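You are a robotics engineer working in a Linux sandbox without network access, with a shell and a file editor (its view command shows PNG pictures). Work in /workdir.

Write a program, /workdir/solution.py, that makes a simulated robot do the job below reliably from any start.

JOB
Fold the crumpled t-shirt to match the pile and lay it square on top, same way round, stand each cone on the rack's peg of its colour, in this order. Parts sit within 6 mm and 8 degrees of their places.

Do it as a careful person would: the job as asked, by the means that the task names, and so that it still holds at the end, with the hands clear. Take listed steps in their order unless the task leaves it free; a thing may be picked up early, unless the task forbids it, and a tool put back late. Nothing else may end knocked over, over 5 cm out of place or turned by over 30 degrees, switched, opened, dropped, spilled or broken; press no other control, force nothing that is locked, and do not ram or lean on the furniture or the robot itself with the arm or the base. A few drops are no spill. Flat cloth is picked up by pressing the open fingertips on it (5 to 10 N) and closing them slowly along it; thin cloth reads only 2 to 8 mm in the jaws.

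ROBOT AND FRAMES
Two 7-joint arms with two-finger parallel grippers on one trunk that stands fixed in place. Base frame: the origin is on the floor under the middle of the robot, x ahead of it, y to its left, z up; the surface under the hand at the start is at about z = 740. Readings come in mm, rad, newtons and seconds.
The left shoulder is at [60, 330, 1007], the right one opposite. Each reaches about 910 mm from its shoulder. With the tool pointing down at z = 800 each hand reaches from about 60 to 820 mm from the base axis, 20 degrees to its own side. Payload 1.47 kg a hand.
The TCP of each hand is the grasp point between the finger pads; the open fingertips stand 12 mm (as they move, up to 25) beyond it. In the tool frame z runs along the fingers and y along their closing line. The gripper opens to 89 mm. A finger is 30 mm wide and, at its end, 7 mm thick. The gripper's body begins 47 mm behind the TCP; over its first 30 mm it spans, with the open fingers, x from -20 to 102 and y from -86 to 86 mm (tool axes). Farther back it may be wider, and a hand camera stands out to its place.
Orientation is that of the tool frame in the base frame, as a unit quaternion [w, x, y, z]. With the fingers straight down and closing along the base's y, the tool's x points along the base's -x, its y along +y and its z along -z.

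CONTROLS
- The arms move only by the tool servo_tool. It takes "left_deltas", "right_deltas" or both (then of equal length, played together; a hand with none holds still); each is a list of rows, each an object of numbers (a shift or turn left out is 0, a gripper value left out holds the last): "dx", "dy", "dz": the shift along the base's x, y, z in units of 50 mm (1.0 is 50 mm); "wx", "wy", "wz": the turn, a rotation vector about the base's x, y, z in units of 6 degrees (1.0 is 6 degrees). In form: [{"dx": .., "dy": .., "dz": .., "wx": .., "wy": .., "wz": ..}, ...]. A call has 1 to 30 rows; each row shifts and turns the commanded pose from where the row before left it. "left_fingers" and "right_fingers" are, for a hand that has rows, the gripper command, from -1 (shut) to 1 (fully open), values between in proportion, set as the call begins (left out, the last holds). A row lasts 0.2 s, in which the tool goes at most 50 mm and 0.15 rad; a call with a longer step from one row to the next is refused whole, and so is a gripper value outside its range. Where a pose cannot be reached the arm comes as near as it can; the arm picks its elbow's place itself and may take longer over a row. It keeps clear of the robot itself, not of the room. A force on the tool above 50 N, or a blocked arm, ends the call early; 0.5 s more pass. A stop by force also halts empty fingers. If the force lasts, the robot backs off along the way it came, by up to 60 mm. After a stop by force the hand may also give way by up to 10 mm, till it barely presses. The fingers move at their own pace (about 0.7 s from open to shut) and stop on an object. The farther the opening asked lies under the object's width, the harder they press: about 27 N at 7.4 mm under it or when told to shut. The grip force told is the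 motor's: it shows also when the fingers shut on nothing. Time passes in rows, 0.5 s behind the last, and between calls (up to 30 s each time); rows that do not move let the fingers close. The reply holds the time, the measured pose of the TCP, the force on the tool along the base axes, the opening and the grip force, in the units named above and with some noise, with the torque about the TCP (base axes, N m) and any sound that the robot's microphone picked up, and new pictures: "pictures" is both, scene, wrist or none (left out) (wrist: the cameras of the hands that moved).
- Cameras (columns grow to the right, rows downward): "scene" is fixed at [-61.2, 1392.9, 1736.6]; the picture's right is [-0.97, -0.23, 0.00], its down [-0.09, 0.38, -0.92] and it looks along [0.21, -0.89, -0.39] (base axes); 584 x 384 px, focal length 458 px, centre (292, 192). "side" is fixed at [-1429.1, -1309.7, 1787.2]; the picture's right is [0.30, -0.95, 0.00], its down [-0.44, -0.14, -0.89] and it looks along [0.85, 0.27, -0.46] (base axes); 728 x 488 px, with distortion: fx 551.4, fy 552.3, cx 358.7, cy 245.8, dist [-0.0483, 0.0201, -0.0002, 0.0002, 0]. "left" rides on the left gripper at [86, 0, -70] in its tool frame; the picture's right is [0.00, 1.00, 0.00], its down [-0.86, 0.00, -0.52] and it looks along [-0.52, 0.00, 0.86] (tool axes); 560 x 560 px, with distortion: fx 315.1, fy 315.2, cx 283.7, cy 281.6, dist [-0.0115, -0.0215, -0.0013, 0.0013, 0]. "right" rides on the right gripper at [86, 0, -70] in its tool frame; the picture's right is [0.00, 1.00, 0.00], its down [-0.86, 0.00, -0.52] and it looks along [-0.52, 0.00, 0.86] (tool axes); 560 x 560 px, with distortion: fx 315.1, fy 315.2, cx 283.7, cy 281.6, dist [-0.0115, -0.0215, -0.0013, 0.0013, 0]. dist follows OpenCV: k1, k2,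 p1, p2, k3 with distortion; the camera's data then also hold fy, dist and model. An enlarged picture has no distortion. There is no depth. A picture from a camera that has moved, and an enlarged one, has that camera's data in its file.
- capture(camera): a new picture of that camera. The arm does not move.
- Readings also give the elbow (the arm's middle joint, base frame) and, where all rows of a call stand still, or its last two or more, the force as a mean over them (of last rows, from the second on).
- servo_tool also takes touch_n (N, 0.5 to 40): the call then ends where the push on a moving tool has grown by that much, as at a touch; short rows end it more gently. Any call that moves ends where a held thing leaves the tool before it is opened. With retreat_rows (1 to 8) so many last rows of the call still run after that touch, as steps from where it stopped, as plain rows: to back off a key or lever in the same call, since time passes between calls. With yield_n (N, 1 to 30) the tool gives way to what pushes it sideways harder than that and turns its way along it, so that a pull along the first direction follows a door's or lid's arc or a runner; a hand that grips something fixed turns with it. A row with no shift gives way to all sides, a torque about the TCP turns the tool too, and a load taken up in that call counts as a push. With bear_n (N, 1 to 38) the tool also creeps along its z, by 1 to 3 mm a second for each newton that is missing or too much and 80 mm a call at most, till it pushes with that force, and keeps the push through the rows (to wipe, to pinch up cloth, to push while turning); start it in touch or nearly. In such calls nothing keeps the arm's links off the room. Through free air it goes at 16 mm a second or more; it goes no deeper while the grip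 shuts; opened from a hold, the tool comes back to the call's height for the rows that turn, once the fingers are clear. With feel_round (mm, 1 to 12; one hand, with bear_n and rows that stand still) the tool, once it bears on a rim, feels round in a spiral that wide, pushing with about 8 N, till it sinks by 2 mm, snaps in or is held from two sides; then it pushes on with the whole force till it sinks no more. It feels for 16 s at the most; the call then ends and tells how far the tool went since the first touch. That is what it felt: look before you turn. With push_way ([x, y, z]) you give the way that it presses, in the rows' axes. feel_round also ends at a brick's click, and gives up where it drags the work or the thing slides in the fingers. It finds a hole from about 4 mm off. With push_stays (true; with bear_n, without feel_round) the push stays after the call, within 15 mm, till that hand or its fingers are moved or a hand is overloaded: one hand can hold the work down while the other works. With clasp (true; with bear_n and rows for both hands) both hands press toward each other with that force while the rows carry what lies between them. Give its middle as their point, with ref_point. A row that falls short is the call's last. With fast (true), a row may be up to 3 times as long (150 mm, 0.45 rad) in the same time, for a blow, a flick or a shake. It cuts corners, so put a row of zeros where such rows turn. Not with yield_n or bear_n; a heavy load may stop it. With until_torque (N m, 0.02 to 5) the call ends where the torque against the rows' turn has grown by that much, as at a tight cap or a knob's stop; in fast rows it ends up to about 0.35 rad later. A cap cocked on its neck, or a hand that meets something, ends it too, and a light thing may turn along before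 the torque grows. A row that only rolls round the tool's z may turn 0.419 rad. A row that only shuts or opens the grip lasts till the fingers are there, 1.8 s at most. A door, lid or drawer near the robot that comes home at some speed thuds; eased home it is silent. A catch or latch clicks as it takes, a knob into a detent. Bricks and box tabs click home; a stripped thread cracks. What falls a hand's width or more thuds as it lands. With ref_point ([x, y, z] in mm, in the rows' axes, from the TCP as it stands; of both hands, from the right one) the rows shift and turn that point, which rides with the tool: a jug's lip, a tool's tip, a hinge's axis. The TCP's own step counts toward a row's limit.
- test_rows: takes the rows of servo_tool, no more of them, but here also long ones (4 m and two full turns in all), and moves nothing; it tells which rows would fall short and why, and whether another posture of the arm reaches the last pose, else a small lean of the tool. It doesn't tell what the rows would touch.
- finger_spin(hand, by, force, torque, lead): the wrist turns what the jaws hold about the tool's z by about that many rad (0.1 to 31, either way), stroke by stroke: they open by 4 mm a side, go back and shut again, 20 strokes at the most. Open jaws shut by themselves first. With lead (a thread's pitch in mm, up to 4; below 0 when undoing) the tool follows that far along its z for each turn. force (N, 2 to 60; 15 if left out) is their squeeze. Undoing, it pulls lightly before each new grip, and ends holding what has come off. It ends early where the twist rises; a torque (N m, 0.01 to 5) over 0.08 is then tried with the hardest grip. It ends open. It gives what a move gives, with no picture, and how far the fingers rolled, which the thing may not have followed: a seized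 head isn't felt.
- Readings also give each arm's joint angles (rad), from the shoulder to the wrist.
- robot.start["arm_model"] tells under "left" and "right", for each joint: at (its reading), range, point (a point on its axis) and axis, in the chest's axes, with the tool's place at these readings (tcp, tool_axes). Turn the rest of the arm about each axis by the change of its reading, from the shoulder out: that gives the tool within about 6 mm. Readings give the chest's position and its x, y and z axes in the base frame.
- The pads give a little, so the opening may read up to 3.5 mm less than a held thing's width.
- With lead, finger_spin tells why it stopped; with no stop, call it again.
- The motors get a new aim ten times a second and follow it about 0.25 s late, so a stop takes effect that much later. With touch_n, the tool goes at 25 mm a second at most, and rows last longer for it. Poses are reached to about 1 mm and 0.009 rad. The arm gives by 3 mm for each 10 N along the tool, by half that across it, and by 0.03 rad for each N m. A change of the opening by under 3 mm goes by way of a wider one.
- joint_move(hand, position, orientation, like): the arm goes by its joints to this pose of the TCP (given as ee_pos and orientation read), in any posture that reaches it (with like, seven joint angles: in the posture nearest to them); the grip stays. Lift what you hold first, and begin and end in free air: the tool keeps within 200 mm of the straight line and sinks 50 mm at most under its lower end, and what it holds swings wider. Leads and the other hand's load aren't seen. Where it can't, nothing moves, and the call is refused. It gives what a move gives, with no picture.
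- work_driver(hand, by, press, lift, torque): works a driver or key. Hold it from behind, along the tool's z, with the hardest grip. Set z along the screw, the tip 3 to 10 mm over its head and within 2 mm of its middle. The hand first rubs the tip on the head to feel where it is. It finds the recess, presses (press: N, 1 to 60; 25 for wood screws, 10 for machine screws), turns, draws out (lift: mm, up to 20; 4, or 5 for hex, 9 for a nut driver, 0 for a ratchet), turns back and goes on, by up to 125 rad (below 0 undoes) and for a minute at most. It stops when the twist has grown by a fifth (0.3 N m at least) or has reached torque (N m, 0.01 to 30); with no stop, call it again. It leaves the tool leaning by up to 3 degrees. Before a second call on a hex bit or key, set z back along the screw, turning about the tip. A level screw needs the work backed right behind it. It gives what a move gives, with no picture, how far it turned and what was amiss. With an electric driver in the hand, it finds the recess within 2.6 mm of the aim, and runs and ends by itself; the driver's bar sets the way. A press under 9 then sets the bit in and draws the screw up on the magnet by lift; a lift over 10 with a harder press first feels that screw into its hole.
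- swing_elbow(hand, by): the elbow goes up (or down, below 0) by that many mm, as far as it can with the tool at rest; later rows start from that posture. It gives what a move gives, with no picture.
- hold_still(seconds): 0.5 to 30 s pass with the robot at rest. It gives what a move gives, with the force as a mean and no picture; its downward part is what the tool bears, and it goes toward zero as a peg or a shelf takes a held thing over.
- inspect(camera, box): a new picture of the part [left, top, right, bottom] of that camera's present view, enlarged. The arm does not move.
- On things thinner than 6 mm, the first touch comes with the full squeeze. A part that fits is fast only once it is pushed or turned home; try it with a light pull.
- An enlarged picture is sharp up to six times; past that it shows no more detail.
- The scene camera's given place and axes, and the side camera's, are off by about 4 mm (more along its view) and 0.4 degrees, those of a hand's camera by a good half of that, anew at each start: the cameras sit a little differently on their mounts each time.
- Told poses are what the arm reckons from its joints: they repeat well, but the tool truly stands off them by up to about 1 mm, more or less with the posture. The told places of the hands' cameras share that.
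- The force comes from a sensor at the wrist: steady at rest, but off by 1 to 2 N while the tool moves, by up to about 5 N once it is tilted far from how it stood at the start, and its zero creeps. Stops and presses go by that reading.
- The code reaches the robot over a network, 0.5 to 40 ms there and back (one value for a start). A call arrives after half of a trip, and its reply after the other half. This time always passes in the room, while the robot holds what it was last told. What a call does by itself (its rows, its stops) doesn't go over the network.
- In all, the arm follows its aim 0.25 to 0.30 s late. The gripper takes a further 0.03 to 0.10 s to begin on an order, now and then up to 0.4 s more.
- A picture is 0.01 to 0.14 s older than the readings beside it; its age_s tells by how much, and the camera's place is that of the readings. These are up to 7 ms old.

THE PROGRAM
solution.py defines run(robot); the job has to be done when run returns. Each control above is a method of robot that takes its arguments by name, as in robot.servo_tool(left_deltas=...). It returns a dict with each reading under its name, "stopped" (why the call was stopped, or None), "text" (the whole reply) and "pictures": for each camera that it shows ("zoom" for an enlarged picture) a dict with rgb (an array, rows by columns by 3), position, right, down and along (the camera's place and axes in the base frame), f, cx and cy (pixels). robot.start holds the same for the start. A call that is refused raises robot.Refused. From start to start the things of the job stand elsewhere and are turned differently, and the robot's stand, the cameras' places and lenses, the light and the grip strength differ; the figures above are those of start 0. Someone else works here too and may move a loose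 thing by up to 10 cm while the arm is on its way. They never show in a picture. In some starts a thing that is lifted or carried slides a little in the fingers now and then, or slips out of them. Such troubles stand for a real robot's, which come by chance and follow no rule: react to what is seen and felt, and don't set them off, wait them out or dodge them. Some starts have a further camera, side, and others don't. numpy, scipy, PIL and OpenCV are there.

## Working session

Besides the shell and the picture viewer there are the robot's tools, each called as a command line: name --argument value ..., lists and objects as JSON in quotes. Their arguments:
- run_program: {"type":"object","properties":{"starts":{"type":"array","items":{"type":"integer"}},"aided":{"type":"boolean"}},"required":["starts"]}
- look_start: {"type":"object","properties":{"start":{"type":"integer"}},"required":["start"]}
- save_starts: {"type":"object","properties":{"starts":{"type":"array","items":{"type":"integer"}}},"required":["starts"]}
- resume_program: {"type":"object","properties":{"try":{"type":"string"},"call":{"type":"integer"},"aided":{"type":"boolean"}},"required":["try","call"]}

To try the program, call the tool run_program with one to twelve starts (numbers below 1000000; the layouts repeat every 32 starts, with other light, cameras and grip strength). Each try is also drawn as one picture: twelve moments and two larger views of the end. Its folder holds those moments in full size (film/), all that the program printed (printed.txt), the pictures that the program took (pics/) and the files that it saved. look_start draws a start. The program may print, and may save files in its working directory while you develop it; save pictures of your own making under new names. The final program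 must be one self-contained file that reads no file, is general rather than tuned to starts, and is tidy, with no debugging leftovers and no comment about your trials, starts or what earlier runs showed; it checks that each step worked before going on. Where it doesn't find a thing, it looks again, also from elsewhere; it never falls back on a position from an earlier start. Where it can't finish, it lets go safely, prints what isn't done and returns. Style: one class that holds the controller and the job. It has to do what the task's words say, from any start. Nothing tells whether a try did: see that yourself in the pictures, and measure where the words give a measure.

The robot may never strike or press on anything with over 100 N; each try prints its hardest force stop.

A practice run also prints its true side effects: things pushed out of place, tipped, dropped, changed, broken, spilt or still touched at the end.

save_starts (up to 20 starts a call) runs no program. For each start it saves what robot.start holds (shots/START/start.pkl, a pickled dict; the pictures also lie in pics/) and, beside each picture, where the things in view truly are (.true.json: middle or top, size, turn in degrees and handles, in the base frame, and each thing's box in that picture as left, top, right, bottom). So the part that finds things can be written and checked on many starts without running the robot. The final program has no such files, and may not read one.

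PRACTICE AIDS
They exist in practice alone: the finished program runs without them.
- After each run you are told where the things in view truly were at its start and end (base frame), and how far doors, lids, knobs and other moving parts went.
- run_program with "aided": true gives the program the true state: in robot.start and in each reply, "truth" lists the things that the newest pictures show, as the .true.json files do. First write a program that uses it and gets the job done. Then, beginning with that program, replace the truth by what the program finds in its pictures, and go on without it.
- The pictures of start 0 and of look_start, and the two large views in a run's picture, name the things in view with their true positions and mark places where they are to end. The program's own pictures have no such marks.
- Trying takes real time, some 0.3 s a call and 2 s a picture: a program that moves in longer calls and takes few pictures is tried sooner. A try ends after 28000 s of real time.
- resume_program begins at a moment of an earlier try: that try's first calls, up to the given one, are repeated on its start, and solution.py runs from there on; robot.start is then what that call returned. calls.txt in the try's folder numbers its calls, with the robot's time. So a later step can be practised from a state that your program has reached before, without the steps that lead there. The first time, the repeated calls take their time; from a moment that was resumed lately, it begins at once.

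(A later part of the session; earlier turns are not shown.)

```bash
cd /workdir; cat src/70_job.py src/90_run.py; cat src/60_cones.py
```

```text
    # ---- the job ----

    def find_pile(self):
        """Finds the pile, and from it the table's edge and the lane beside the pile in which the shirt is folded."""
        for spot in ([584.0, 350.0], [584.0, 120.0], [584.0, 580.0]):
            picture = self.look_at(np.array(spot), "left")
            near = self.aim_of(picture)
            blobs = self.blobs(self.teal(self.top_view(picture, near, 420, PILE_TOP)), 8000)
            for middle in sorted((np.argwhere(blob).mean(0) + near - 420 for blob in blobs), key=FIRST):
                closer = self.look_at(middle, "left")
                self.pile = self.pile_in(closer, middle.round())
                if self.pile is not None:
                    self.edge = self.front_edge(closer, self.pile[0][1] - 200)
                    self.lane = self.pile_box(0)[:, 1].min() - 250
                    return picture
        raise Trouble("the pile is nowhere to be seen")

    def survey(self):
        picture = self.find_pile()
        heap = self.shirt_in(picture)
        self.shirt = self.pile[0] + [300.0, 0.0] if heap is None else heap.mean(0)
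        self.find_rack()
        for _ in range(2):
            if self.calibrate():
                break
            self.find_rack()
        ys = np.arange(self.rack[1], self.rack[1] + 130)
        rack_end = max(y for y in ys if self.rack_gap(np.c_[self.rack[0] + np.arange(-120, 120), np.full(240, y)]).min() == 0)
        self.wide_lane = float(np.clip(rack_end + 270, self.lane + 30, self.lane + 85))
        self.far_lane = max(self.lane, rack_end + 200)
        self.find_cones(PEGS)

    # Each of the shirt's steps looks at what the step before it has left, acts and names the step to follow.

    def unravel(self):
        outline = self.find_shirt(self.shirt)
        self.tries.clear()
        if self.shirt[1] > self.lane + 150:
            self.drag_out(outline, -0.7, self.pile[0] + [250, -270], np.array([self.edge + 120, self.lane - 110]), 200.0)
        else:
            self.drag_out(outline, 1.3, *self.diagonal(-1.0), HANG)
        return self.spread

    def spread(self):
        outline = self.find_shirt()
        hem, ends = self.hem_in(outline), self.ends_of(outline)
        if hem:
            self.lay_by_hem(outline, *hem)
            return self.fold_sleeves
        if not ends:
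            return self.unravel
        self.lay_by_ends(outline, *ends)
        return self.spread

    def fold_sleeves(self):
        outline = self.find_shirt()
        frame, misfit = self.fit_shirt(outline, (np.array([outline[:, 0].max() - SHIRT_LENGTH, self.shirt[1]]), heading(0.0)), SHIRT_LENGTH)
        if misfit < 40 and self.print_on(outline, TABLE + 3) is not None:
            return self.unravel
        sleeves = min(self.sleeve_end(outline, frame, side)[1] for side in SIDE.values()) if misfit < 40 else 0.0
        if misfit > 40 or self.tries["fold_sleeves"] < 3 and (misfit > 20 or sleeves < 158):
            return self.spread
        with contextlib.suppress(Trouble):
            for hand in HANDS:
                self.fold_sleeve(hand, outline, frame)
        return self.fold_up

    def fold_up(self):
        outline = self.find_shirt()
        frame = self.strip_frame(outline)
        collar, misfit = self.fit_shirt(outline, frame, 15.0)
        chest = self.edges_at(outline, frame, [50.0, 100.0, 150.0, 200.0]) * [-1, 1]
        corners = {hand: self.hem_corner(outline, frame, SIDE[hand]) for hand in HANDS}
        leeway = 0.0 if self.tries["fold_sleeves"] < 3 else 8.0
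        if misfit > 10 or abs(self.in_frame(frame, collar[0])[1]) > 17 or abs(chest - 84).max() > 16 + leeway:
            left, right = (self.from_frame(frame, corners[hand], SIDE[hand]) for hand in HANDS)
            if left[1] - right[1] < 200:
                return self.unravel
            self.tries["fold_up"] = 0
            self.lay_by_hem(outline, left, right)
            return self.fold_sleeves
        wide = [hand for hand in HANDS if corners[hand][1] > max(chest.mean() + 8, 90.0)]
        if wide and self.tries["fold_up"] < 4:
            for hand in wide:
                self.fold_hem_corner(hand, frame, corners[hand])
            return self.fold_up
        self.pat_sleeves(frame)
        self.fold_across(outline, frame)
        return self.stack

    def stack(self):
        self.pile = self.pile_in(self.look_at(self.pile[0], "left"), self.pile[0].round()) or self.pile
        outline = self.find_shirt(self.shirt, TABLE + 14)
        frame, floor = self.pack_frame(outline), TABLE
        shape, motif = self.in_frame(frame, outline), self.print_on(outline, TABLE + 34)
        if motif is None or (abs(np.ptp(shape, axis=0) - PACK_SIZE) > [45, 30]).any():
            return self.unravel
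        motif = self.in_frame(frame, motif)
        for _ in range(3):
            self.lay_on_pile(shape, frame, floor)
            outline = self.stack_in(self.look_at(self.pile[0], "left"))
            seen = self.print_on(outline, PILE_TOP + 34)
            if seen is None or self.shirt_in(self.picture) is not None:
                return self.unravel
            offset = self.in_frame(self.pile, seen) - motif + [4.0, 0.0]
            if abs(offset).max() < 16:
                break
            frame, floor = (self.from_frame(self.pile, offset), self.pile[1]), PILE_TOP
        self.shirt_done = abs(offset).max() < 22 and (abs(self.in_frame(self.pile, outline)) < PILE_SIZE / 2 + 15).all()
        return None

    def fold_shirt(self):
        step = self.unravel
        while step and self.state["time"] < PATIENCE:
            self.tries[step.__name__] += 1
            if self.tries[step.__name__] > 7:
                step = self.unravel
            with contextlib.suppress(Trouble):
                step = step()

    def finish(self):
        """Lets go of whatever is still held and takes the hands clear."""
        for hand in HANDS:
            if self.state[hand + "_gripper_force"] > 5 and self.holds_cloth(hand):
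                self.move({hand: shifted(self.pose(hand), dz=TABLE + 15 - self.tip(hand)[2])}, touch_n=4)
                self.grip({hand: self.opening(hand) + 16}, rows=3)
        self.travel(PARKED)

    def do(self):
        self.shirt_done, cones_left = False, set(PEGS)
        try:
            self.survey()
            self.clear_lane()
            self.fold_shirt()
            cones_left = self.rack_cones()
        except (Trouble, self.robot.Refused) as trouble:
            print("Stopped:", trouble)
        self.finish()
        if not self.shirt_done:
            print("Not done: the t-shirt does not lie neatly folded on the pile.")
        if cones_left:
            print("Not done: these cones are not on their pegs:", ", ".join(sorted(cones_left)))


def run(robot):
    Job(robot).do()

    # ---- looking for the rack and the cones ----

    def corrected(self, picture, error=None):
        error = self.camera_error if error is None else error
        return {**picture, "position": picture["position"] + error @ np.array([picture["right"], picture["down"], picture["along"]])}

    def snap(self):
        return self.corrected(self.call("capture", camera="right")["pictures"]["right"])

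    @staticmethod
    def view_pose(point, yaw, distance, slope=0.55):
        """The right hand's pose whose camera has a point at this distance, so far off the line of the fingers."""
        outward = unit(point[:2] - SHOULDER["right"][:2])
        for lean in np.arange(0.0, 0.9, 0.05):
            pose = np.array([*point, yaw, *outward * lean])
            pose[:3] -= tool_axes(pose) @ (CAMERA_MOUNT + distance * np.array([-math.sin(slope), 0.0, math.cos(slope)]))
            if stretch_of("right", pose) < 630.0:
                break
        return pose

    def view(self, point, yaw, distance, slope=0.55):
        self.travel({"right": self.view_pose(point, yaw, distance, slope)}, fingers={"right": FULL_OPEN}, rest=1)
        return self.snap()

    def overviews(self):
        """Pictures of the right part of the table, one after the other from different places."""
        middle = self.pile[0][1] - 770
        for x, y in ((130, 0), (130, 220), (130, -220), (360, 0), (130, 480), (400, 300), (400, -250)):
            yield self.corrected(self.look_at(np.array([self.edge + x, middle + y]), hand="right", lean=0.5))

    def find_rack(self):
        for picture in self.overviews():
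            self.rack = self.rack_in(picture, self.aim_of(picture))
            if self.rack is not None:
                return picture
        raise Trouble("the rack is nowhere to be seen")

    def calibrate(self):
        """Finds how the right hand's camera sits on its mount, from views of the rack from three sides."""
        point = np.array([*self.rack[:2], RACK_TOP])
        yaw = free_yaw("right", point)
        pictures = [self.view(point, yaw + turn, 280.0, slope) for turn, slope in ((-1.45, 0.55), (0.0, 0.1), (1.45, 0.55))]
        racks = [self.rack_in(picture, point[:2].round()) for picture in pictures]
        if any(rack is None or np.linalg.norm(rack[:2] - racks[0][:2]) > 16 for rack in racks):
            return False
        best = self.settle(pictures, lambda picture, guess: self.disc_loops(self.corrected(picture, guess[3:]), guess[:3]),
                           [*np.mean(racks, axis=0)[:2], racks[1][2], 0.0, 0.0, 0.0], ((2.5, 2.0), (1.2, 1.0), (1.0, 0.5)))[0]
        self.rack, self.camera_error = best[:3], self.camera_error + best[3:]
        return True

    def find_cones(self, colours):
        """Looks from one place after another till cones of all these colours have been seen."""
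        missing = set(colours)
        for picture in self.overviews():
            seen = self.cones_in(picture, missing)
            self.cones.update(seen)
            missing -= set(seen)
            if not missing:
                return
        raise Trouble("no %s cone is to be seen" % " and no ".join(sorted(missing)))

    def close_look(self, colour, yaw):
        """A near picture of a cone, which is looked for anew if it is not where it was seen last."""
        for turn in (0.0, 0.6, -0.6, 0.0):
            picture = self.view(middle_of(self.cones[colour]), yaw + turn, 270.0)
            seen = self.cones_in(picture, [colour]).get(colour)
            if seen is not None:
                self.cones[colour] = seen
                if np.linalg.norm(self.project(picture, middle_of(seen)) - 280) < 110:
                    return picture
            elif turn:
                self.find_cones([colour])
        raise Trouble("the %s cone can't be made out" % colour)

    def measured(self, cone, pictures):
        """The cone as two pictures show it together, or None if they don't agree."""
        if cone.axis[2] < 0.7:
            fit = self.fit_lying(pictures[:1], cone.colour, middle_of(cone)[:2], bearing(cone.axis))
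            later = self.sharpness(self.slopes(pictures[1], 3.0), self.cone_loop(pictures[1], *fit[:3]))
            return fit if later > 0.5 * fit.score else None
        top = cone.base + cone.axis * CONE_HEIGHT
        flats = []
        for picture in pictures:
            rays = [self.rays(picture, pixel) for pixel in self.holes_in(picture, top[:2].round(), 60)]
            if not rays:
                return None
            ray = max(rays, key=lambda ray: ray @ unit(top - picture["position"]))
            flats.append(np.eye(3) - np.outer(ray, ray))
        crossing = np.linalg.solve(sum(flats), sum(flat @ picture["position"] for flat, picture in zip(flats, pictures)))
        if np.linalg.norm(flats[0] @ (crossing - pictures[0]["position"])) > 3 or not -7 < crossing[2] - TABLE - CONE_HEIGHT < 23:
            return None
        return self.fit_standing(pictures, cone.colour, crossing)

    # ---- handling the cones ----

    def awkwardness(self, pose, colour):
        """What speaks against a pose: other cones and pegs in the way, the robot's own body, a failed try."""
        axes = tool_axes(pose)
        fingers = [pose[:3] + axes @ [x, side * y, z] for x in (-10, 10) for side in (1, -1) for y, z in ((33, 15), (45, -20))]
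        hand = [pose[:3] + axes @ [x, y, z] for x in (-12, 25, 60, 95) for y in (-62, -30, 0, 30, 62) for z in (-55, -85)]
        others = [cone.base + cone.axis * height for cone in self.cones.values() if cone.colour != colour for height in (10, 30, 50, 68)]
        others += [self.peg_base(other) + UP * 18 for other in PEGS if other != colour]
        cost = max(0.0, 40.0 - spatial.distance.cdist(fingers + hand, others).min())
        cost += 20.0 * max(0.0, abs(pose[3] - free_yaw("right", pose)) - 2.4)
        cost += 0.5 * max(0.0, 240.0 - np.linalg.norm((pose[:3] + axes @ CAMERA_MOUNT)[:2]))
        cost += 0.2 * max(0.0, 370.0 - np.linalg.norm((pose[:3] - axes[:, 2] * 247.0)[:2])) * np.linalg.norm(pose[4:])
        cost += 40.0 * sum(np.linalg.norm((pose - failed) * POSE_SCALE) < 40 for failed in self.blocked)
        return cost + 1000.0 * (max(stretch_of("right", pose), stretch_of("right", shifted(pose, dz=125))) > 634.0)

    def standing_hold(self, cone, tilt):
        """How awkward the best pose for holding a standing cone is, and that pose."""
        poses = [holding(cone.base, cone.axis, np.array([*heading(angle), 0.0]), tilt) for angle in np.arange(-3.0, 3.01, 0.15)]
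        return min(((self.awkwardness(pose, cone.colour) + 2 * abs(pose[3] + math.pi), pose) for pose in poses), key=FIRST)

    def hold_for(self, cone, goal):
        """How awkward it is to take a cone that is to stand at a goal, the pose for it and its tilt."""
        if cone.axis[2] < 0.7:
            poses = {tilt: holding(cone.base, cone.axis, -UP * np.sign(tilt), tilt) for tilt in (LYING_TILT, math.pi / 2, -math.pi / 2)}
            return min(((self.awkwardness(pose, cone.colour) + 4 * (tilt != LYING_TILT), pose, tilt) for tilt, pose in poses.items()), key=FIRST)
        for tilt in (0.0, 0.12, 0.24, 0.36, 0.48):
            cost, pose = self.standing_hold(cone, tilt)
            if cost + self.standing_hold(cone._replace(base=goal, axis=UP), tilt)[0] < 1000:
                break
        return cost, pose, tilt

    def lower(self, pose, speed=25.0):
        """Moves the right hand gently to a pose and tells how far short of it a touch has stopped it."""
        self.move({"right": pose}, speed, touch_n=5)
        return np.linalg.norm(self.pose("right")[:3] - pose[:3])

    def reach(self, pose, speed=240.0, **options):
        """Takes the right hand to a pose high in the air, in another posture of the arm if need be."""
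        if not self.move({"right": pose}, speed, **options)["stopped"] and np.linalg.norm((self.pose("right") - pose) * POSE_SCALE) > 8:
            self.unwind("right", pose)

    def carry_cone(self, colour, high, low=None):
        """Carries a cone to a high pose, then down to a low one, and checks that it is still held."""
        self.reach(high, 200.0)
        if low is not None and self.opening("right") > 16:
            self.move({"right": low}, 200.0)
        if self.opening("right") < 16:
            self.cones[colour] = Cone(colour, np.array([*self.tip("right")[:2], TABLE]), UP, 0.0)
            raise Trouble("the %s cone got away" % colour)

    def take_cone(self, colour, goal):
        """Takes a cone up and tells the tilt at which it is held."""
        for turn in (1.2, -1.0, 1.5):
            yaw = self.hold_for(self.cones[colour], goal)[1][3]
            first = self.close_look(colour, np.clip(yaw - math.copysign(1.0, yaw + math.pi) * turn, -math.pi - 1.6, -math.pi + 1.6))
            pose = self.hold_for(self.cones[colour], goal)[1]
            self.reach(shifted(pose, dz=100 if self.cones[colour].axis[2] > 0.7 else 135), 300.0, fingers={"right": CONE_OPEN}, rest=1)
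            cone = self.measured(self.cones[colour], [first, self.snap()])
            if cone is not None:
                break
        else:
            raise Trouble("the %s cone can't be made out" % colour)
        self.cones[colour] = cone
        _, pose, tilt = self.hold_for(cone, goal)
        above = shifted(pose, dz=85) if cone.axis[2] < 0.7 else shifted(pose, *cone.axis * 62)
        self.move({"right": [shifted(above, dz=self.pose("right")[2] - above[2]), above]})
        short = self.lower(pose)
        if short > 3:
            self.move({"right": shifted(self.pose("right"), dz=4 if short < 14 else 100)})
        if short >= 14:
            self.blocked.append(pose)
            raise Trouble("something is in the fingers' way at the %s cone" % colour)
        self.grip({"right": 44.0}, rows=2)
        self.grip({"right": 0.0})
        self.move({"right": shifted(self.pose("right"), dz=25)}, 100.0)
        self.carry_cone(colour, shifted(self.pose("right"), dz=110))
        return tilt

    def release(self, cone):
        """Lowers the held cone till it stands or lies, lets go and draws back."""
        self.lower(shifted(self.pose("right"), dz=-40), 12.0)
        self.move({"right": shifted(self.pose("right"), dz=1.5)})
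        self.grip({"right": CONE_OPEN - 8}, rows=3)
        pose = backed(self.pose("right"), 60)
        self.move({"right": [pose, shifted(pose, dz=70)]}, 150.0)
        self.cones[cone.colour] = cone

    def set_down(self, colour, spot, tilt):
        """Stands the held cone on a free spot of the table or, if it is held square across, lays it there."""
        cone, azimuth = Cone(colour, np.array([*spot, TABLE]), UP, 1.0), bearing(spot - SHOULDER["right"][:2])
        if abs(tilt) > LYING_TILT:
            cone = min((lying_cone(colour, spot, azimuth + turn) for turn in (1.0, 1.4, 1.8, 2.2, -1.0, -1.4, -1.8, -2.2)),
                       key=lambda cone: sum(self.awkwardness(holding(cone.base, cone.axis, -UP * np.sign(own), own), colour) for own in (tilt, LYING_TILT)))
            pose = holding(cone.base, cone.axis, -UP * np.sign(tilt), tilt)
        elif tilt == LYING_TILT:
            pose = holding(cone.base, UP, np.array([*heading(azimuth / 2), 0.0]), tilt)
        else:
            pose = self.standing_hold(cone, tilt)[1]
        self.carry_cone(colour, shifted(pose, dz=125), shifted(pose, dz=24))
        self.release(cone)

    def lane_spot(self, colour):
        """A spot in the empty lane where a cone can be stood up, with room behind it for the hand."""
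        others = np.array([middle_of(cone)[:2] for cone in self.cones.values() if cone.colour != colour] + list(self.pegs(self.rack).values()))
        spots = [np.array([max(self.edge + 200, x), self.far_lane + y]) for x in (540.0, 490.0) for y in (-90, -45, 0, 40)]
        return max(spots, key=lambda spot: min(170.0, spatial.distance.cdist([spot, spot - [150, 50]], others).min()) - 0.05 * abs(spot[1]))

    def parking_spot(self, picture, colour):
        """A free spot of the table to the right of the lane."""
        near = self.aim_of(picture) + [150.0, 0.0]
        pink, warm, bright = self.shades(self.top_view(picture, near, 420, TABLE, 4.0))
        free = ndimage.binary_closing((abs(pink) < 0.07) & (abs(warm) < 0.16) & (bright > -0.6))
        spots = np.moveaxis(np.indices(free.shape), 0, -1) * 4.0 + near - 420
        room = np.minimum(4.0 * ndimage.distance_transform_edt(free), self.rack_gap(spots) - 10)
        for cone in self.cones.values():
            room = np.minimum(room, np.linalg.norm(spots - middle_of(cone)[:2], axis=-1) - (25 if cone.axis[2] > 0.7 else 45))
        allowed = ((spots[..., 0] > self.edge + 60) & (spots[..., 1] < self.lane - 345)
                   & (abs(np.linalg.norm(spots - SHOULDER["right"][:2], axis=-1) - 440) < 200))
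        worth = np.minimum(room, 65.0) - 0.03 * np.linalg.norm(spots - self.cones[colour].base[:2], axis=-1) - 1000.0 * ~allowed
        return spots[np.unravel_index(worth.argmax(), worth.shape)]

    def take_upright(self, colour, goal):
        """Takes a cone so that it hangs plumb; one that lay or leant is first stood up in the lane."""
        for _ in range(4):
            tilt = self.take_cone(colour, goal)
            if self.cones[colour].axis[2] > 0.999:
                return tilt
            self.set_down(colour, self.lane_spot(colour), tilt)
        raise Trouble("the %s cone won't stand" % colour)

    def peg_base(self, colour):
        return np.array([*self.pegs(self.rack)[colour], RACK_TOP])

    def stand_on_peg(self, colour):
        tilt = self.take_upright(colour, self.peg_base(colour))
        middle = np.array([*self.rack[:2], RACK_TOP])
        self.carry_cone(colour, self.view_pose(middle, free_yaw("right", middle), 310.0, 0.1))
        rack = self.rack_in(self.snap(), middle[:2].round())
        if rack is None:
            self.set_down(colour, self.lane_spot(colour), tilt)
            self.find_rack()
            raise Trouble("the rack has moved")
        self.rack = rack
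        cone = Cone(colour, self.peg_base(colour), UP, 1.0)
        pose = self.standing_hold(cone, tilt)[1]
        self.carry_cone(colour, shifted(pose, dz=115), shifted(pose, dz=PEG_HEIGHT + 15))
        if self.lower(shifted(pose, dz=PEG_HEIGHT - 12), 12.0) > 4:
            self.grip({"right": 0.0}, rows=2, bear_n=8, feel_round=7, push_way=[0, 0, -1])
        here = self.pose("right")
        if here[2] > pose[2] + 12 and self.lower(shifted(here, dz=pose[2] + 10 - here[2])) > 14:
            self.carry_cone(colour, shifted(self.pose("right"), dz=90))
            self.set_down(colour, self.lane_spot(colour), tilt)
            raise Trouble("the %s cone missed its peg" % colour)
        self.release(cone)

    def racked(self):
        """The colours of the cones that are seen standing on their pegs."""
        done = set()
        for turn in (0.0, 0.9, -0.9):
            middle = np.array([*self.rack[:2], RACK_TOP + 40])
            picture = self.view(middle, free_yaw("right", middle) + turn, 320.0, 0.5)
            rack = self.rack_in(picture, middle[:2].round())
            self.rack = self.rack if rack is None else rack
            done |= {colour for colour, top in self.tops_in(picture, middle[:2].round(), RACK_TOP)
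                     if np.linalg.norm(top[:2] - self.peg_base(colour)[:2]) < 9}
            if len(done) == len(PEGS):
                break
        return done

    def work_through(self, colours, step):
        """Does a step for each of these cones, the handiest first; tells with which it didn't work."""
        waiting, failures = set(colours), collections.Counter()
        while waiting - {colour for colour in failures if failures[colour] > 3}:
            colour = min(sorted(waiting), key=lambda colour: 100 * failures[colour] + 6 * self.cones[colour].axis[2]
                         + self.hold_for(self.cones[colour], self.cones[colour].base)[0])
            try:
                step(colour)
                waiting.remove(colour)
            except Trouble:
                failures[colour] += 1
        return waiting

    def clear_lane(self):
        """Stands the cones that the shirt would sweep over out of its way."""
        def park(colour):
            spot = self.parking_spot(next(self.overviews()), colour)
            self.set_down(colour, spot, self.take_upright(colour, np.array([*spot, TABLE])))

        self.work_through([colour for colour, cone in self.cones.items()
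                           if max(cone.base[1], (cone.base + cone.axis * CONE_HEIGHT)[1]) > self.lane - 310], park)

    def rack_cones(self):
        """Stands every cone on its peg and tells the colours of those that are not there in the end."""
        waiting = set(PEGS)
        for _ in range(3):
            hopeless = self.work_through(waiting, self.stand_on_peg)
            waiting = set(PEGS) - self.racked()
            if waiting <= hopeless:
                break
        return waiting
```

```bash
cd /workdir; cat src/20_cam.py src/30_cloth_vision.py
```

```text
    # ---- cameras ----

    @staticmethod
    def project(picture, points):
        """The pixels at which a picture shows points of the base frame."""
        ray = np.asarray(points, float) - picture["position"]
        depth = np.maximum(ray @ picture["along"], 1e-3)
        x, y = ray @ picture["right"] / depth, ray @ picture["down"] / depth
        if "dist" in picture:
            k1, k2, p1, p2, k3 = picture["dist"]
            r2 = np.minimum(x * x + y * y, 2.2)
            gain = 1 + r2 * (k1 + r2 * (k2 + r2 * k3))
            x, y = (x * gain + 2 * p1 * x * y + p2 * (r2 + 2 * x * x),
                    y * gain + 2 * p2 * x * y + p1 * (r2 + 2 * y * y))
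        return np.stack([picture["cx"] + picture["f"] * x - 0.5,
                         picture["cy"] + picture.get("fy", picture["f"]) * y - 0.5], -1)

    @staticmethod
    def rays(picture, pixels):
        """The directions in the base frame in which pixels look."""
        pixels = np.asarray(pixels, float)
        flat = pixels.reshape(-1, 1, 2) + 0.5
        lens = np.array([[picture["f"], 0, picture["cx"]], [0, picture.get("fy", picture["f"]), picture["cy"]], [0, 0, 1]])
        xy = cv2.undistortPoints(flat, lens, np.asarray(picture.get("dist", np.zeros(5)), float)).reshape(pixels.shape)
        rays = xy[..., :1] * picture["right"] + xy[..., 1:] * picture["down"] + picture["along"]
        return rays / np.linalg.norm(rays, axis=-1, keepdims=True)

    def on_plane(self, picture, pixels, z):
        rays = self.rays(picture, pixels)
        return picture["position"] + rays * ((z - picture["position"][2]) / rays[..., 2:])

    def top_view(self, picture, centre, half, z, step=1.0):
        """The picture laid on a level plane, rows running along x and columns along y."""
        offsets = np.arange(-half, half, step)
        x, y = np.meshgrid(centre[0] + offsets, centre[1] + offsets, indexing="ij")
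        pixels = self.project(picture, np.dstack([x, y, np.full_like(x, z)])).astype(np.float32)
        return cv2.remap(picture["rgb"], pixels[..., 0], pixels[..., 1], cv2.INTER_LINEAR)

    def look_at(self, spot, hand=None, lean=0.27):
        """A picture from above a spot, by the hand that gets there best."""
        hand = hand or ("left" if spot[1] > 0 else "right")
        yaw = SIDE[hand] * math.pi
        pose = np.array([min(spot[0] - 90.0 + 96.0 * lean, self.edge + 420.0), spot[1], 1190.0, yaw, lean, 0.0])
        while stretch_of(hand, pose) > 630.0:
            pose[:2] += unit(SHOULDER[hand][:2] - pose[:2]) * 10
        self.travel({hand: pose}, fingers={hand: FULL_OPEN})
        self.picture = self.call("capture", camera=hand)["pictures"][hand]
        return self.picture

    # ---- seeing cloth ----

    @staticmethod
    def teal(rgb):
        red, green, blue = cv2.split(cv2.GaussianBlur(rgb.astype(np.float32), (0, 0), 0.9))
        cool = (green + blue) / 2
        return ((cool - red) / (cool + red + 10) > 0.17) & (abs(green - blue) < 0.3 * cool + 3) & (cool > 22)

    @staticmethod
    def yellow(rgb):
        red, green, blue = cv2.split(cv2.GaussianBlur(rgb.astype(np.float32), (0, 0), 0.9))
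        return (blue < 0.45 * green) & (green > 0.6 * red) & (green < 1.05 * red) & (red > 60)

    @staticmethod
    def blobs(mask, least):
        """The connected parts of a mask with their holes filled, the largest first."""
        count, labels, stats, _ = cv2.connectedComponentsWithStats(mask.astype(np.uint8), connectivity=4)
        order = 1 + np.argsort(-stats[1:, cv2.CC_STAT_AREA])
        return [ndimage.binary_fill_holes(labels == k) for k in order if stats[k, cv2.CC_STAT_AREA] >= least]

    @staticmethod
    def corners(outline, reach=11, least=0.6):
        """The indices at which an outline, one point a millimetre and anticlockwise, turns sharply outward."""
        before = outline - np.roll(outline, reach, 0)
        after = np.roll(outline, -reach, 0) - outline
        turn = np.arctan2(before[:, 0] * after[:, 1] - before[:, 1] * after[:, 0], (before * after).sum(1))
        turn = ndimage.gaussian_filter1d(turn, 1.0, mode="wrap")
        return np.flatnonzero((turn > least) & (turn == ndimage.maximum_filter1d(turn, 2 * reach + 1, mode="wrap")))

    @staticmethod
    def outline(mask, origin):
        """The outline of a top view's mask in the base frame, one point a millimetre and anticlockwise."""
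        contours = cv2.findContours(mask.astype(np.uint8), cv2.RETR_EXTERNAL, cv2.CHAIN_APPROX_NONE)[0]
        points = max(contours, key=cv2.contourArea)[:, 0, ::-1].astype(np.float32)
        if cv2.contourArea(points, True) < 0:
            points = points[::-1]
        points = ndimage.gaussian_filter1d(points.astype(float), 1.0, axis=0, mode="wrap")
        return resampled(points, 1.0) + origin

    def straight_sides(self, outline, shortest, longest, bow=0.07, sharp=0.6):
        """The pairs of corners, in anticlockwise order, that a straight stretch of such a length joins."""
        found = []
        for a, b in itertools.permutations(self.corners(outline, least=sharp), 2):
            length = np.linalg.norm(outline[b] - outline[a])
            stretch = np.roll(outline, -a, 0)[:(b - a) % len(outline)] - outline[a]
            if shortest < length < longest and len(stretch) < 1.15 * length:
                if abs(stretch @ across(unit(outline[b] - outline[a]))).max() < bow * length:
                    found.append((outline[a], outline[b]))
        return found

    def pile_in(self, picture, near):
        """The middle of the pile's top shirt and the way its collar points, or None."""
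        top = self.top_view(picture, near, 420, PILE_TOP)
        printed = self.yellow(top)
        for blob in self.blobs(self.teal(top) | printed, 20000):
            if (blob & printed).sum() > 900:
                points = self.outline(blob, near - 420)
                centre, size, angle = cv2.minAreaRect(points.astype(np.float32))
                way = heading(math.radians(angle + (90 if size[0] < size[1] else 0)))
                motif = np.argwhere(blob & printed).mean(0) + near - 420
                if abs(sorted(size) - PILE_SIZE[::-1]).max() < 60:
                    return np.array(centre), way * np.sign((centre - motif) @ way)
        return None

    def front_edge(self, picture, y):
        """The x of the table's front edge beside the line through this y."""
        middle = np.array([picture["position"][0] - 150.0, y])
        grey = self.top_view(picture, middle, 250, TABLE).astype(float).sum(2)
        rows = np.median(grey[:, 210:290], axis=1)
        rise = np.log(rows[6:330] + 30) - np.log(rows[:324] + 30)
        return middle[0] - 249 + np.flatnonzero(rise >= min(0.22, rise.max())).max()

    def pile_box(self, margin):
        centre, way = self.pile
        half = PILE_SIZE / 2 + margin
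        return np.array([[*(centre + a * half[0] * way + b * half[1] * across(way)), z]
                         for a in (-1, 1) for b in (-1, 1) for z in (TABLE + 8, PILE_TOP)])

    def shirt_in(self, picture, z=TABLE + 3):
        """The outline of the loose shirt on the table, or None."""
        rgb = picture["rgb"].copy()
        hull = cv2.convexHull(self.project(picture, self.pile_box(10.0)).clip(-3000, 3000).astype(np.int32))
        cv2.fillConvexPoly(rgb, hull, (0, 0, 0))
        middle = np.array([self.edge + 380.0, picture["position"][1]])
        top = self.top_view({**picture, "rgb": rgb}, middle, 480, z)
        found = self.blobs(self.teal(top), 9000)
        return self.outline(found[0], middle - 480) if found else None

    def stack_in(self, picture):
        """The outline of the pile with the folded shirt on it."""
        top = self.top_view(picture, self.pile[0].round(), 260, PILE_TOP + 14)
        found = self.blobs(self.teal(top) | self.yellow(top), 20000)
        if not found:
            raise Trouble("the pile is nowhere to be seen")
        return self.outline(found[0], self.pile[0].round() - 260)

    def find_shirt(self, near=None, z=TABLE + 3):
        """The outline of the loose shirt, seen from about above it; it is looked for elsewhere if need be."""
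        spots = [[self.edge + 280.0, self.lane] if near is None else near]
        spots += [[self.edge + 380.0, self.pile[0][1] - aside] for aside in (300, 0, 600)]
        for spot in np.array(spots):
            outline = self.shirt_in(self.look_at(spot), z)
            if outline is not None and np.linalg.norm(centre_of(outline) - spot) > 130:
                outline = self.shirt_in(self.look_at(centre_of(outline)), z)
            if outline is not None:
                self.shirt = centre_of(outline)
                return outline
        raise Trouble("the shirt is nowhere to be seen")

    def print_on(self, outline, z):
        """The middle of the shirt's print, if the last picture shows most of it inside an outline."""
        origin = centre_of(outline).round() - 280
        inside = cv2.fillPoly(np.zeros((560, 560), np.uint8), [(outline - origin)[:, ::-1].astype(np.int32)], 1) > 0
        spots = np.argwhere(inside & self.yellow(self.top_view(self.picture, origin + 280, 280, z)))
        return spots.mean(0) + origin if len(spots) > 900 else None

    @staticmethod
    def fit_shirt(outline, frame, reach):
        """Lays the flat body's pattern, down to a reach from the collar, on an outline: its frame and its misfit."""
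        pattern = resampled(SHIRT, 4.0)
        pattern = pattern[(pattern[:, 0] <= reach) & (abs(pattern[:, 1]) < 158) & (abs(pattern[:, 0] - 190) > 25)]
        tree = spatial.cKDTree(outline)

        def gaps(guess):
            way = heading(guess[2] / 200)
            return tree.query(guess[:2] + pattern @ np.array([way, across(way)]))[0]

        guess = np.array([*frame[0], bearing(frame[1]) * 200])
        for scale in (20.0, 4.0):
            guess = optimize.minimize(lambda g: np.log1p((gaps(g) / scale) ** 2).sum(), guess, method="Nelder-Mead",
                                      options={"initial_simplex": guess + np.vstack([np.zeros(3), np.eye(3) * scale]),
                                               "xatol": 0.3, "fatol": 0.3}).x
        return (guess[:2], heading(guess[2] / 200)), gaps(guess).max()

    def hem_in(self, outline):
        """The corners of the hem, if it lies open, for the left and the right hand; else None."""
        for a, b in sorted(self.straight_sides(outline, 275, 325), key=lambda side: side[0][0] + side[1][0]):
            edges = self.edges_at(outline, ((a + b) / 2, across(unit(b - a))), [50.0, 100.0, 200.0])
            if abs(abs(edges[:2]) - SHIRT_WIDTH / 2).max() < 29 and np.ptp(edges[2]) > 200:
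                return left_first(a, b)
        return None

    def ends_of(self, outline):
        """The left and the right one of two corners that lie far apart, the sleeves if they show; else None."""
        corners = outline[self.corners(outline)]
        pairs = [left_first(a, b) for a, b in itertools.combinations(corners, 2) if np.linalg.norm(a - b) > 350]
        if not pairs:
            return None
        left, right = max(pairs, key=lambda pair: np.linalg.norm(pair[0] - pair[1]) + 0.15 * (pair[0][0] + pair[1][0] + pair[0][1] - pair[1][1]))
        nearest, below = min(corners, key=FIRST), min(left[0], right[0]) - 140
        opening = any(a[0] < below for a, _ in self.straight_sides(outline, 70, 118, 0.13, 0.95))
        pointed = np.ptp(self.edges_at(outline, (outline.max(0), heading(math.pi)), [260.0])) < 130
        if nearest[0] < below and (opening or pointed):
            # What trails behind the two ends is not the hem, so they are a sleeve and a corner of the hem.
            return left_first(nearest, max(left, right, key=lambda end: np.linalg.norm(end - nearest)))
        return left, min(corners[np.linalg.norm(corners - right, axis=1) < 85], key=lambda corner: corner[0] + 0.3 * corner[1])

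    @staticmethod
    def in_frame(frame, points, side=1.0):
        """Points measured from a frame's origin: along its way, and across it toward a side."""
        return (points - frame[0]) @ np.array([frame[1], across(frame[1]) * side]).T

    @staticmethod
    def from_frame(frame, point, side=1.0):
        return frame[0] + frame[1] * point[0] + across(frame[1]) * side * point[1]

    def edges_at(self, outline, frame, places):
        """Where an outline's right and left edges are at these places along a frame."""
        flat = self.in_frame(frame, outline)
        cuts = [flat[abs(flat[:, 0] - place) < 4][:, 1] for place in places]
        return np.array([(cut.min(), cut.max()) if len(cut) else (0.0, 0.0) for cut in cuts])

    def strip_frame(self, outline):
        """The frame of the shirt with its sides folded in, from the collar down its middle."""
        frame, places = (centre_of(outline), heading(0.0)), np.arange(60.0, 361.0, 30.0)
        for _ in range(2):
            frame = self.from_frame(frame, (np.percentile(self.in_frame(frame, outline)[:, 0], 1), 0.0)), frame[1]
            slope, offset = np.polyfit(places, self.edges_at(outline, frame, places).mean(1), 1)
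            frame = self.from_frame(frame, (0.0, offset)), heading(bearing(frame[1]) + slope)
        return frame

    def pack_frame(self, outline):
        """The middle of the folded shirt, taken between its sides and from its fold, and its way."""
        frame = centre_of(outline), heading(0.0)
        for _ in range(3):
            ends = np.percentile(self.in_frame(frame, outline)[:, 0], [2, 93])
            places = np.linspace(ends[0] + 25, ends[1] - 45, 8)
            middles = self.edges_at(outline, frame, places).mean(1)
            slope, offset = np.polyfit(places, middles, 1)
            middle = ends[0] + PACK_SIZE[0] / 2 - 4
            frame = self.from_frame(frame, (middle, offset + slope * middle)), heading(bearing(frame[1]) + slope)
        return frame
```

```bash
cd /workdir; cat src/50_cone_vision.py; cat exp/e16.py; diff /tmp/src_023/10_base.py src/10_base.py; diff /tmp/src_022/10_base.py src/10_base.py; cat build.sh dev/ed.py
```

```text
    # ---- seeing the rack and the cones ----

    @staticmethod
    def tints(rgb):
        """For each colour of the cones, where a picture or a list of pixels shows it."""
        red, green, blue = np.moveaxis(np.log(rgb.astype(np.float32) + 8), -1, 0)
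        warm, cool = red - green, blue - green
        return {"red": (warm > 0.7) & (cool > -0.45),
                "yellow": (cool < -0.75) & (warm > -0.1) & (warm < 0.6),
                "green": (warm < -0.3) & (cool < -0.2),
                "blue": (cool > 0.25) & (warm < -0.05),
                "white": (abs(warm - 0.04) < 0.2) & (abs(cool + 0.06) < 0.24) & (green > 3.9)}

    @staticmethod
    def slopes(picture, blur):
        """How hue and brightness change along a picture's rows and columns."""
        red, green, blue = cv2.split(np.log(cv2.GaussianBlur(picture["rgb"].astype(np.float32), (0, 0), blur) + 12))
        shades = np.dstack([red - green, blue - green, 0.5 * green])
        return [cv2.Sobel(shades, cv2.CV_32F, *order) * blur / 8 for order in ((1, 0), (0, 1))]

    @staticmethod
    def sample(image, pixels):
        pixels = np.asarray(pixels, np.float32).reshape(1, -1, 2)
        return cv2.remap(image, pixels[..., 0], pixels[..., 1], cv2.INTER_LINEAR)[0]

    def sharpness(self, slopes, loop):
        """How well a closed line of pixels follows edges in a picture, from 0 to 1."""
        along = np.roll(loop, -1, 0) - np.roll(loop, 1, 0)
        along /= np.linalg.norm(along, axis=1, keepdims=True) + 1e-6
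        step = np.linalg.norm(self.sample(slopes[0], loop) * along[:, 1:] - self.sample(slopes[1], loop) * along[:, :1], axis=1)
        return np.mean(step / (step + 0.06))

    def settle(self, pictures, loops, guess, stages):
        """Shifts a model till its lines, which loops gives for a picture and a guess, follow the pictures' edges."""
        guess = np.array(guess, float)
        for blur, step in stages:
            slopes = [self.slopes(picture, blur) for picture in pictures]

            def misfit(trial):
                return -np.mean([self.sharpness(own, loop) for picture, own in zip(pictures, slopes) for loop in loops(picture, trial)])

            best = optimize.minimize(misfit, guess, method="Nelder-Mead", options={
                "initial_simplex": guess + np.vstack([np.zeros(len(guess)), np.eye(len(guess)) * step]), "xatol": 0.1, "fatol": 1e-3})
            guess = best.x
        return guess, -best.fun

    def pegs(self, rack):
        """Where the pegs of a rack stand; a rack is its x, its y and a hundred times its turn."""
        return {colour: self.from_frame((rack[:2], heading(rack[2] / 100)), place) for colour, place in PEGS.items()}

    def rack_gap(self, points):
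        """How far points are from the rack's board."""
        flat = self.in_frame((self.rack[:2], heading(self.rack[2] / 100)), points)
        return np.linalg.norm(np.maximum(abs(flat) - RACK_SIZE / 2, 0.0), axis=-1)

    def rack_in(self, picture, near):
        """The rack that a picture shows, or None."""
        top = self.top_view(picture, near, 390, RACK_TOP, 3.0)
        red, green, blue = np.moveaxis(np.log(top + 8.0), -1, 0)
        wood = (red - green > 0.25) & (red - green < 0.8) & (blue - green < -0.05) & (blue - green > -0.6)
        shares = {colour: ndimage.uniform_filter(mask.astype(np.float32), 13) for colour, mask in self.tints(top).items()}
        parts = [(shares[colour], place) for colour, place in PEGS.items()]
        parts += [(ndimage.uniform_filter(wood.astype(np.float32), 9), (end, -34.0)) for end in (-84.0, 84.0)]
        best = (4.2, None)
        for angle in np.arange(0.0, 2 * math.pi, 0.07):
            score = sum(np.roll(share, -np.round(self.from_frame((0.0, heading(angle)), place) / 3).astype(int), (0, 1)) for share, place in parts)
            if score.max() > best[0]:
                best = (score.max(), [*(np.array(np.unravel_index(score.argmax(), score.shape)) * 3.0 + near - 390), angle * 100])
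        return best[1] and self.settle([picture], self.disc_loops, best[1], ((2.5, 4.0), (1.2, 1.0)))[0]

    def disc_loops(self, picture, rack):
        return [self.project(picture, np.c_[peg + 26.0 * CIRCLE, np.full(len(CIRCLE), RACK_TOP)]) for peg in self.pegs(rack).values()]

    def cone_loop(self, picture, colour, base, axis):
        """The outline of a cone's thread in a picture."""
        first = unit(np.cross(axis, [0.6, 0.8, 0.0] if axis[2] > 0.7 else UP))
        ring = CIRCLE @ np.array([first, np.cross(axis, first)]) * CONE_RADIUS[colour]
        points = np.vstack([base + axis * height + ring * share for height, share in ((4, 0.92), (9, 1.0), (72, 0.72), (77, 0.6))])
        hull = cv2.convexHull(self.project(picture, points).astype(np.float32))[:, 0]
        return resampled(hull, cv2.arcLength(hull, True) / 59.5)

    def holes_in(self, picture, near, half=400):
        """The pixels of round dark holes in pale rings, as the tops of standing cones show them."""
        z = TABLE + CONE_HEIGHT + 2
        top = cv2.GaussianBlur(np.log(self.top_view(picture, near, half, z).mean(2).astype(np.float32) + 8), (0, 0), 0.6)
        shifts = [[np.roll(top, np.round(way * radius).astype(int), (0, 1)) for radius in (4.0, 8.0, 9.5)] for way in CIRCLE[::2]]
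        rises = np.sort([np.maximum(inner, outer) - np.maximum(dark, top) for dark, inner, outer in shifts], axis=0)
        score = cv2.GaussianBlur(rises[1:8].mean(0), (0, 0), 1.0)
        found = []
        for peak in np.argwhere((score > 0.9) & (score == ndimage.maximum_filter(score, 21))):
            if peak.min() > 12 and peak.max() < 2 * half - 12:
                patch = top[peak[0] - 11:peak[0] + 12, peak[1] - 11:peak[1] + 12]
                labels = ndimage.label(patch < top[tuple(peak)] + np.median(rises[:, peak[0], peak[1]]) * 0.6)[0]
                hole = np.argwhere((labels == labels[11, 11]) & (np.hypot(*np.mgrid[-11:12, -11:12]) < 10.5))
                spreads = np.linalg.eigvalsh(np.cov(hole.T)) if len(hole) > 30 else (0.0, 1.0)
                if spreads[0] > 0.5 * spreads[1]:
                    found.append(self.project(picture, [*(hole.mean(0) + peak - 11 + near - half), z]))
        return found

    def thread_under(self, picture, top):
        """The colour of the thread under the top of a standing cone."""
        toward = bearing(picture["position"] - top)
        points = [top + [*heading(toward + turn) * radius, -depth] for depth, radius in ((14, 14.0), (24, 15.0), (34, 16.0))
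                  for turn in np.arange(-0.9, 0.91, 0.15)]
        red, green, blue = np.log(self.sample(picture["rgb"], self.project(picture, points)) + 8.0).T
        hue = np.median([red - green, blue - green], axis=1)
        return min(THREAD_HUE, key=lambda colour: np.linalg.norm(hue - THREAD_HUE[colour]))

    def fit_standing(self, pictures, colour, top):
        """The cone of this colour that stands or leans under a top."""
        def cone(lean, score=0.0):
            axis = unit([*lean, CONE_HEIGHT])
            return Cone(colour, top - axis * CONE_HEIGHT, axis, score)

        def loops(picture, lean):
            return [self.cone_loop(picture, *cone(lean)[:3])]

        slopes = [self.slopes(picture, 1.5) for picture in pictures]
        leans = [np.zeros(2), *(CIRCLE[::4] * 19)]
        scores = [np.mean([self.sharpness(own, loops(picture, lean)[0]) for picture, own in zip(pictures, slopes)]) for lean in leans]
        lean, score = self.settle(pictures, loops, leans[np.argmax(scores)], ((1.2, 3.0),))
        return cone(lean, score) if 8 < np.linalg.norm(lean) < 30 and score > 1.12 * scores[0] else cone(leans[0], scores[0])

    def fit_lying(self, pictures, colour, middle, angle):
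        """The cone of this colour that lies near a point with its axis along about this line."""
        def cone(guess, score=0.0):
            return lying_cone(colour, guess[:2], guess[2] / 40, score)

        def loops(picture, guess):
            return [self.cone_loop(picture, *cone(guess)[:3])]

        fits = [cone(*self.settle(pictures, loops, [*middle, (angle + turn) * 40], ((2.0, 4.0), (1.0, 1.5)))) for turn in (0.0, math.pi)]
        return max(fits, key=lambda fit: fit.score)

    def tops_in(self, picture, near, floor=TABLE + 2):
        """The colour and the top of each cone that a picture shows standing on a floor of this height."""
        tops = [self.on_plane(picture, pixel, floor + CONE_HEIGHT) for pixel in self.holes_in(picture, near)]
        return [(self.thread_under(picture, top), top) for top in tops if top[0] > self.edge - 25]

    @staticmethod
    def shades(top):
        """How much pinker, warmer and brighter than the table a top view is."""
        red, green, blue = cv2.split(np.log(cv2.GaussianBlur(top.astype(np.float32), (0, 0), 0.7) + 8))
        shades = np.array([red + blue - 2 * green, red - blue, green])
        table = (green > np.percentile(green, 80) - 0.4) & (abs(red - blue) < 0.45)
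        return shades - np.median(shades[:, table], axis=1)[:, None, None]

    def lying_in(self, picture, near, colour):
        top = self.top_view(picture, near, 400, TABLE + 17, 2.5)
        pink, warm, bright = self.shades(top)
        mask = (pink > 0.03) & (abs(warm) < 0.15) & (bright > -0.25) if colour == "white" else self.tints(top)[colour]
        x, y = np.mgrid[-18:19, -18:19] * 2.5
        angles, bars = np.arange(0.0, math.pi, 0.175), []
        for angle in angles:
            along, aside = x * math.cos(angle) + y * math.sin(angle), y * math.cos(angle) - x * math.sin(angle)
            strips = [(abs(along) < 32) & (abs(aside - at) < half) for at, half in ((0, 9), (25, 4), (-25, 4))]
            inside, *flanks = [cv2.filter2D(mask.astype(np.float32), -1, strip / strip.sum()) for strip in strips]
            bars.append(inside - np.maximum(*flanks))
        best = cv2.GaussianBlur(np.max(bars, axis=0), (0, 0), 1.5)
        peaks = np.argwhere((best > 0.55) & (best == ndimage.maximum_filter(best, 15)))
        spots = [(peak * 2.5 + near - 400, angles[np.argmax(bars, axis=0)[tuple(peak)]]) for peak in peaks]
        fits = [self.fit_lying([picture], colour, *spot) for spot in spots if spot[0][0] > self.edge - 15]
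        return [cone for cone in fits if cone.score > (0.33 if colour == "white" else 0.58)]

    def aim_of(self, picture):
        return self.on_plane(picture, np.array([picture["cx"], picture["cy"]]), TABLE)[:2].round()

    def cones_in(self, picture, colours):
        """The cones of these colours that a picture shows."""
        near = self.aim_of(picture)
        tops, found = self.tops_in(picture, near), {}
        for colour in colours:
            choices = [self.fit_standing([picture], colour, top) for seen, top in tops if seen == colour]
            choices = choices or self.lying_in(picture, near, colour)
            if choices:
                found[colour] = max(choices, key=lambda cone: cone.score)
        return found
_T = Trouble.__init__
Trouble.__init__ = lambda self, m: (_T(self, m), log('== TROUBLE', m), print(m))[0]
STARTS = {0: [410, 373], 1: [360, 468], 2: [428, 299], 4: [421, 113], 10: [387, 447], 19: [368, 324], 20: [456, 241], 23: [464, 323], 6: [469, 159], 18: [469, 447], 21: [421, 486], 29: [515, 191]}
def side_view(j, name):
    j.travel({'left': reach_pose('left', [j.pile[0][0], j.pile[0][1] - 240, 860], 0.5 * math.pi, (0, 0.45))})
    cv2.imwrite(name + '.png', j.call('capture', camera='left')['pictures']['left']['rgb'][::-1, ::-1, ::-1][100:400, 130:430])
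    log('==', name, truth(j))
def boxmarks(frame, u0, u1, half=94):
    return frame[0] + resampled(np.array([[u0, -half], [u0, half], [u1, half], [u1, -half]]), 10) @ np.array([frame[1], across(frame[1])])
N = [0]
def watch(name):
    inner = getattr(Job, name)
    def step(self):
        self.stage = name
        log('-- step', name, 't%.0f' % self.state['time'], dict(self.tries))
        return inner(self)
    step.__name__ = name
    setattr(Job, name, step)
for _n in ('unravel', 'spread', 'fold_sleeves', 'fold_up', 'stack'): watch(_n)
_find = Job.find_shirt
def _find_dbg(self, *a, **k):
    o = _find(self, *a, **k); N[0] += 1
    name = 's%02d_%s' % (N[0], self.stage)
    if self.stage == 'stack':
        f = self.pack_frame(o); save(self, name, marks=boxmarks(f, -110, 110, 90), centre=f[0], half=170, z=754); log('size', np.ptp(self.in_frame(f, o), axis=0).round())
    elif self.stage == 'fold_up':
        f = self.strip_frame(o); save(self, name, marks=boxmarks(f, 0, 429, 90))
        log('strip', self.edges_at(o, f, np.arange(50, 420, 50)).round().T.tolist(), [self.hem_corner(o, f, s).round().tolist() for s in (1, -1)])
    else:
        save(self, name, centre=centre_of(o), marks=o[self.corners(o)])
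    return o
Job.find_shirt = _find_dbg
_stack_in = Job.stack_in
def _stack_dbg(self, p):
    o = _stack_in(self, p); N[0] += 1
    save(self, 's%02d_pile' % N[0], centre=self.pile[0], half=170, z=PILE_TOP + 14, marks=boxmarks(self.pile, -110, 110, 90))
    f = self.in_frame(self.pile, o); log('onpile', f.min(0).round(), f.max(0).round())
    return o
Job.stack_in = _stack_dbg
_pat = Job.pat_sleeves
def _pat_dbg(self, frame):
    _pat(self, frame)
Job.pat_sleeves = _pat_dbg
_shirt = Job.fold_shirt
def _shirt_dbg(self):
    global V
    log('pile', self.pile, self.edge, self.lane, self.wide_lane, self.far_lane)
    var = int(np.argmin([np.linalg.norm(self.pile[0] - p) for p in STARTS.values()]))
    V = variant(self, var); globals().update(V); log('variant', var, V)
    _shirt(self)
    log('shirt_done', self.shirt_done); side_view(self, 'z_side')
Job.fold_shirt = _shirt_dbg
def run(robot):
    Job(robot).do()
18a19
> AHEAD = {"left": math.pi, "right": -math.pi}
26c27
< PINCH = 24.0
---
> PINCH, HANG = 24.0, 490.0
28c29
< CHEST_FOLD, HEM_FOLD, CROSS_FOLD, SKEW = 87.0, 98.0, 217.0, 0.05
---
> CHEST_FOLD, HEM_FOLD, CROSS_FOLD, SKEW = 86.0, 98.0, 220.0, 0.1
30c31,32
< SHOULDER_HOLD, SHOULDER_DEPTH, SHOULDER_PINCH = 66.0, 19.0, 30.0
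---
> SHOULDER_HOLD, SHOULDER_DEPTH, SHOULDER_PINCH = 72.0, 21.0, 34.0
> SHOULDER_SLACK = 8.0
32c34
< PATIENCE = 900.0
---
> PATIENCE = 1000.0
122a125,129
> def drawn_in(hand, pose):
>     """The level shift toward the shoulder that brings a pose within the arm's reach."""
>     return unit(SHOULDER[hand][:2] - pose[:2]) * max(0.0, stretch_of(hand, pose) - 641.0)
> 
> 
130a138,142
> 
> 
> def left_first(*points):
>     """Points in the order in which the robot sees them from left to right."""
>     return sorted(points, key=bearing, reverse=True)
1a2
> import contextlib
17a19
> AHEAD = {"left": math.pi, "right": -math.pi}
25c27
< PINCH = 24.0
---
> PINCH, HANG = 24.0, 490.0
27,30c29,34
< CHEST_FOLD, HEM_FOLD, SKEW = 90.0, 94.0, 0.15
< SIDE_STROKE, SIDE_RELEASE = 18.0, 16.0
< SHOULDER_HOLD, CROSS_LEAN, CROSS_STROKE, CROSS_RELEASE = 66.0, 0.25, 10.0, 30.0
< PACK_INSET = 22.0
---
> CHEST_FOLD, HEM_FOLD, CROSS_FOLD, SKEW = 86.0, 98.0, 220.0, 0.1
> SIDE_STROKE, SIDE_RELEASE = 9.0, 32.0
> SHOULDER_HOLD, SHOULDER_DEPTH, SHOULDER_PINCH = 72.0, 21.0, 34.0
> SHOULDER_SLACK = 8.0
> PACK_SIZE, PACK_INSET = np.array([220.0, 180.0]), 22.0
> PATIENCE = 1000.0
120a125,129
> def drawn_in(hand, pose):
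>     """The level shift toward the shoulder that brings a pose within the arm's reach."""
>     return unit(SHOULDER[hand][:2] - pose[:2]) * max(0.0, stretch_of(hand, pose) - 641.0)
> 
> 
130a140,144
> def left_first(*points):
>     """Points in the order in which the robot sees them from left to right."""
>     return sorted(points, key=bearing, reverse=True)
> 
> 
138a153,156
> def centre_of(points):
>     return (points.min(0) + points.max(0)) / 2
> 
> 
178a197
>         self.tries = collections.Counter()
241d259
< 
#!/bin/bash
# usage: build.sh exp/tail.py   (development build)  |  build.sh final
cd /workdir
if [ "$1" = final ]; then cat src/*.py > solution.py; else cat src/[0-8]*.py exp/dbg.py "$@" > solution.py; fi
python3 -m py_compile solution.py && echo built; date
def sub(path, old, new):
    s=open(path).read(); assert s.count(old)==1, (path, old, s.count(old)); open(path,'w').write(s.replace(old,new))
def cut(path, start, end, new):
    s=open(path).read(); a=s.index(start); b=s.index(end,a) if end else len(s); open(path,'w').write(s[:a]+new+s[b:])
B,M,V,C,W,K,J='src/10_base.py','src/20_cam.py','src/30_cloth_vision.py','src/40_cloth.py','src/50_cone_vision.py','src/60_cones.py','src/70_job.py'
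```

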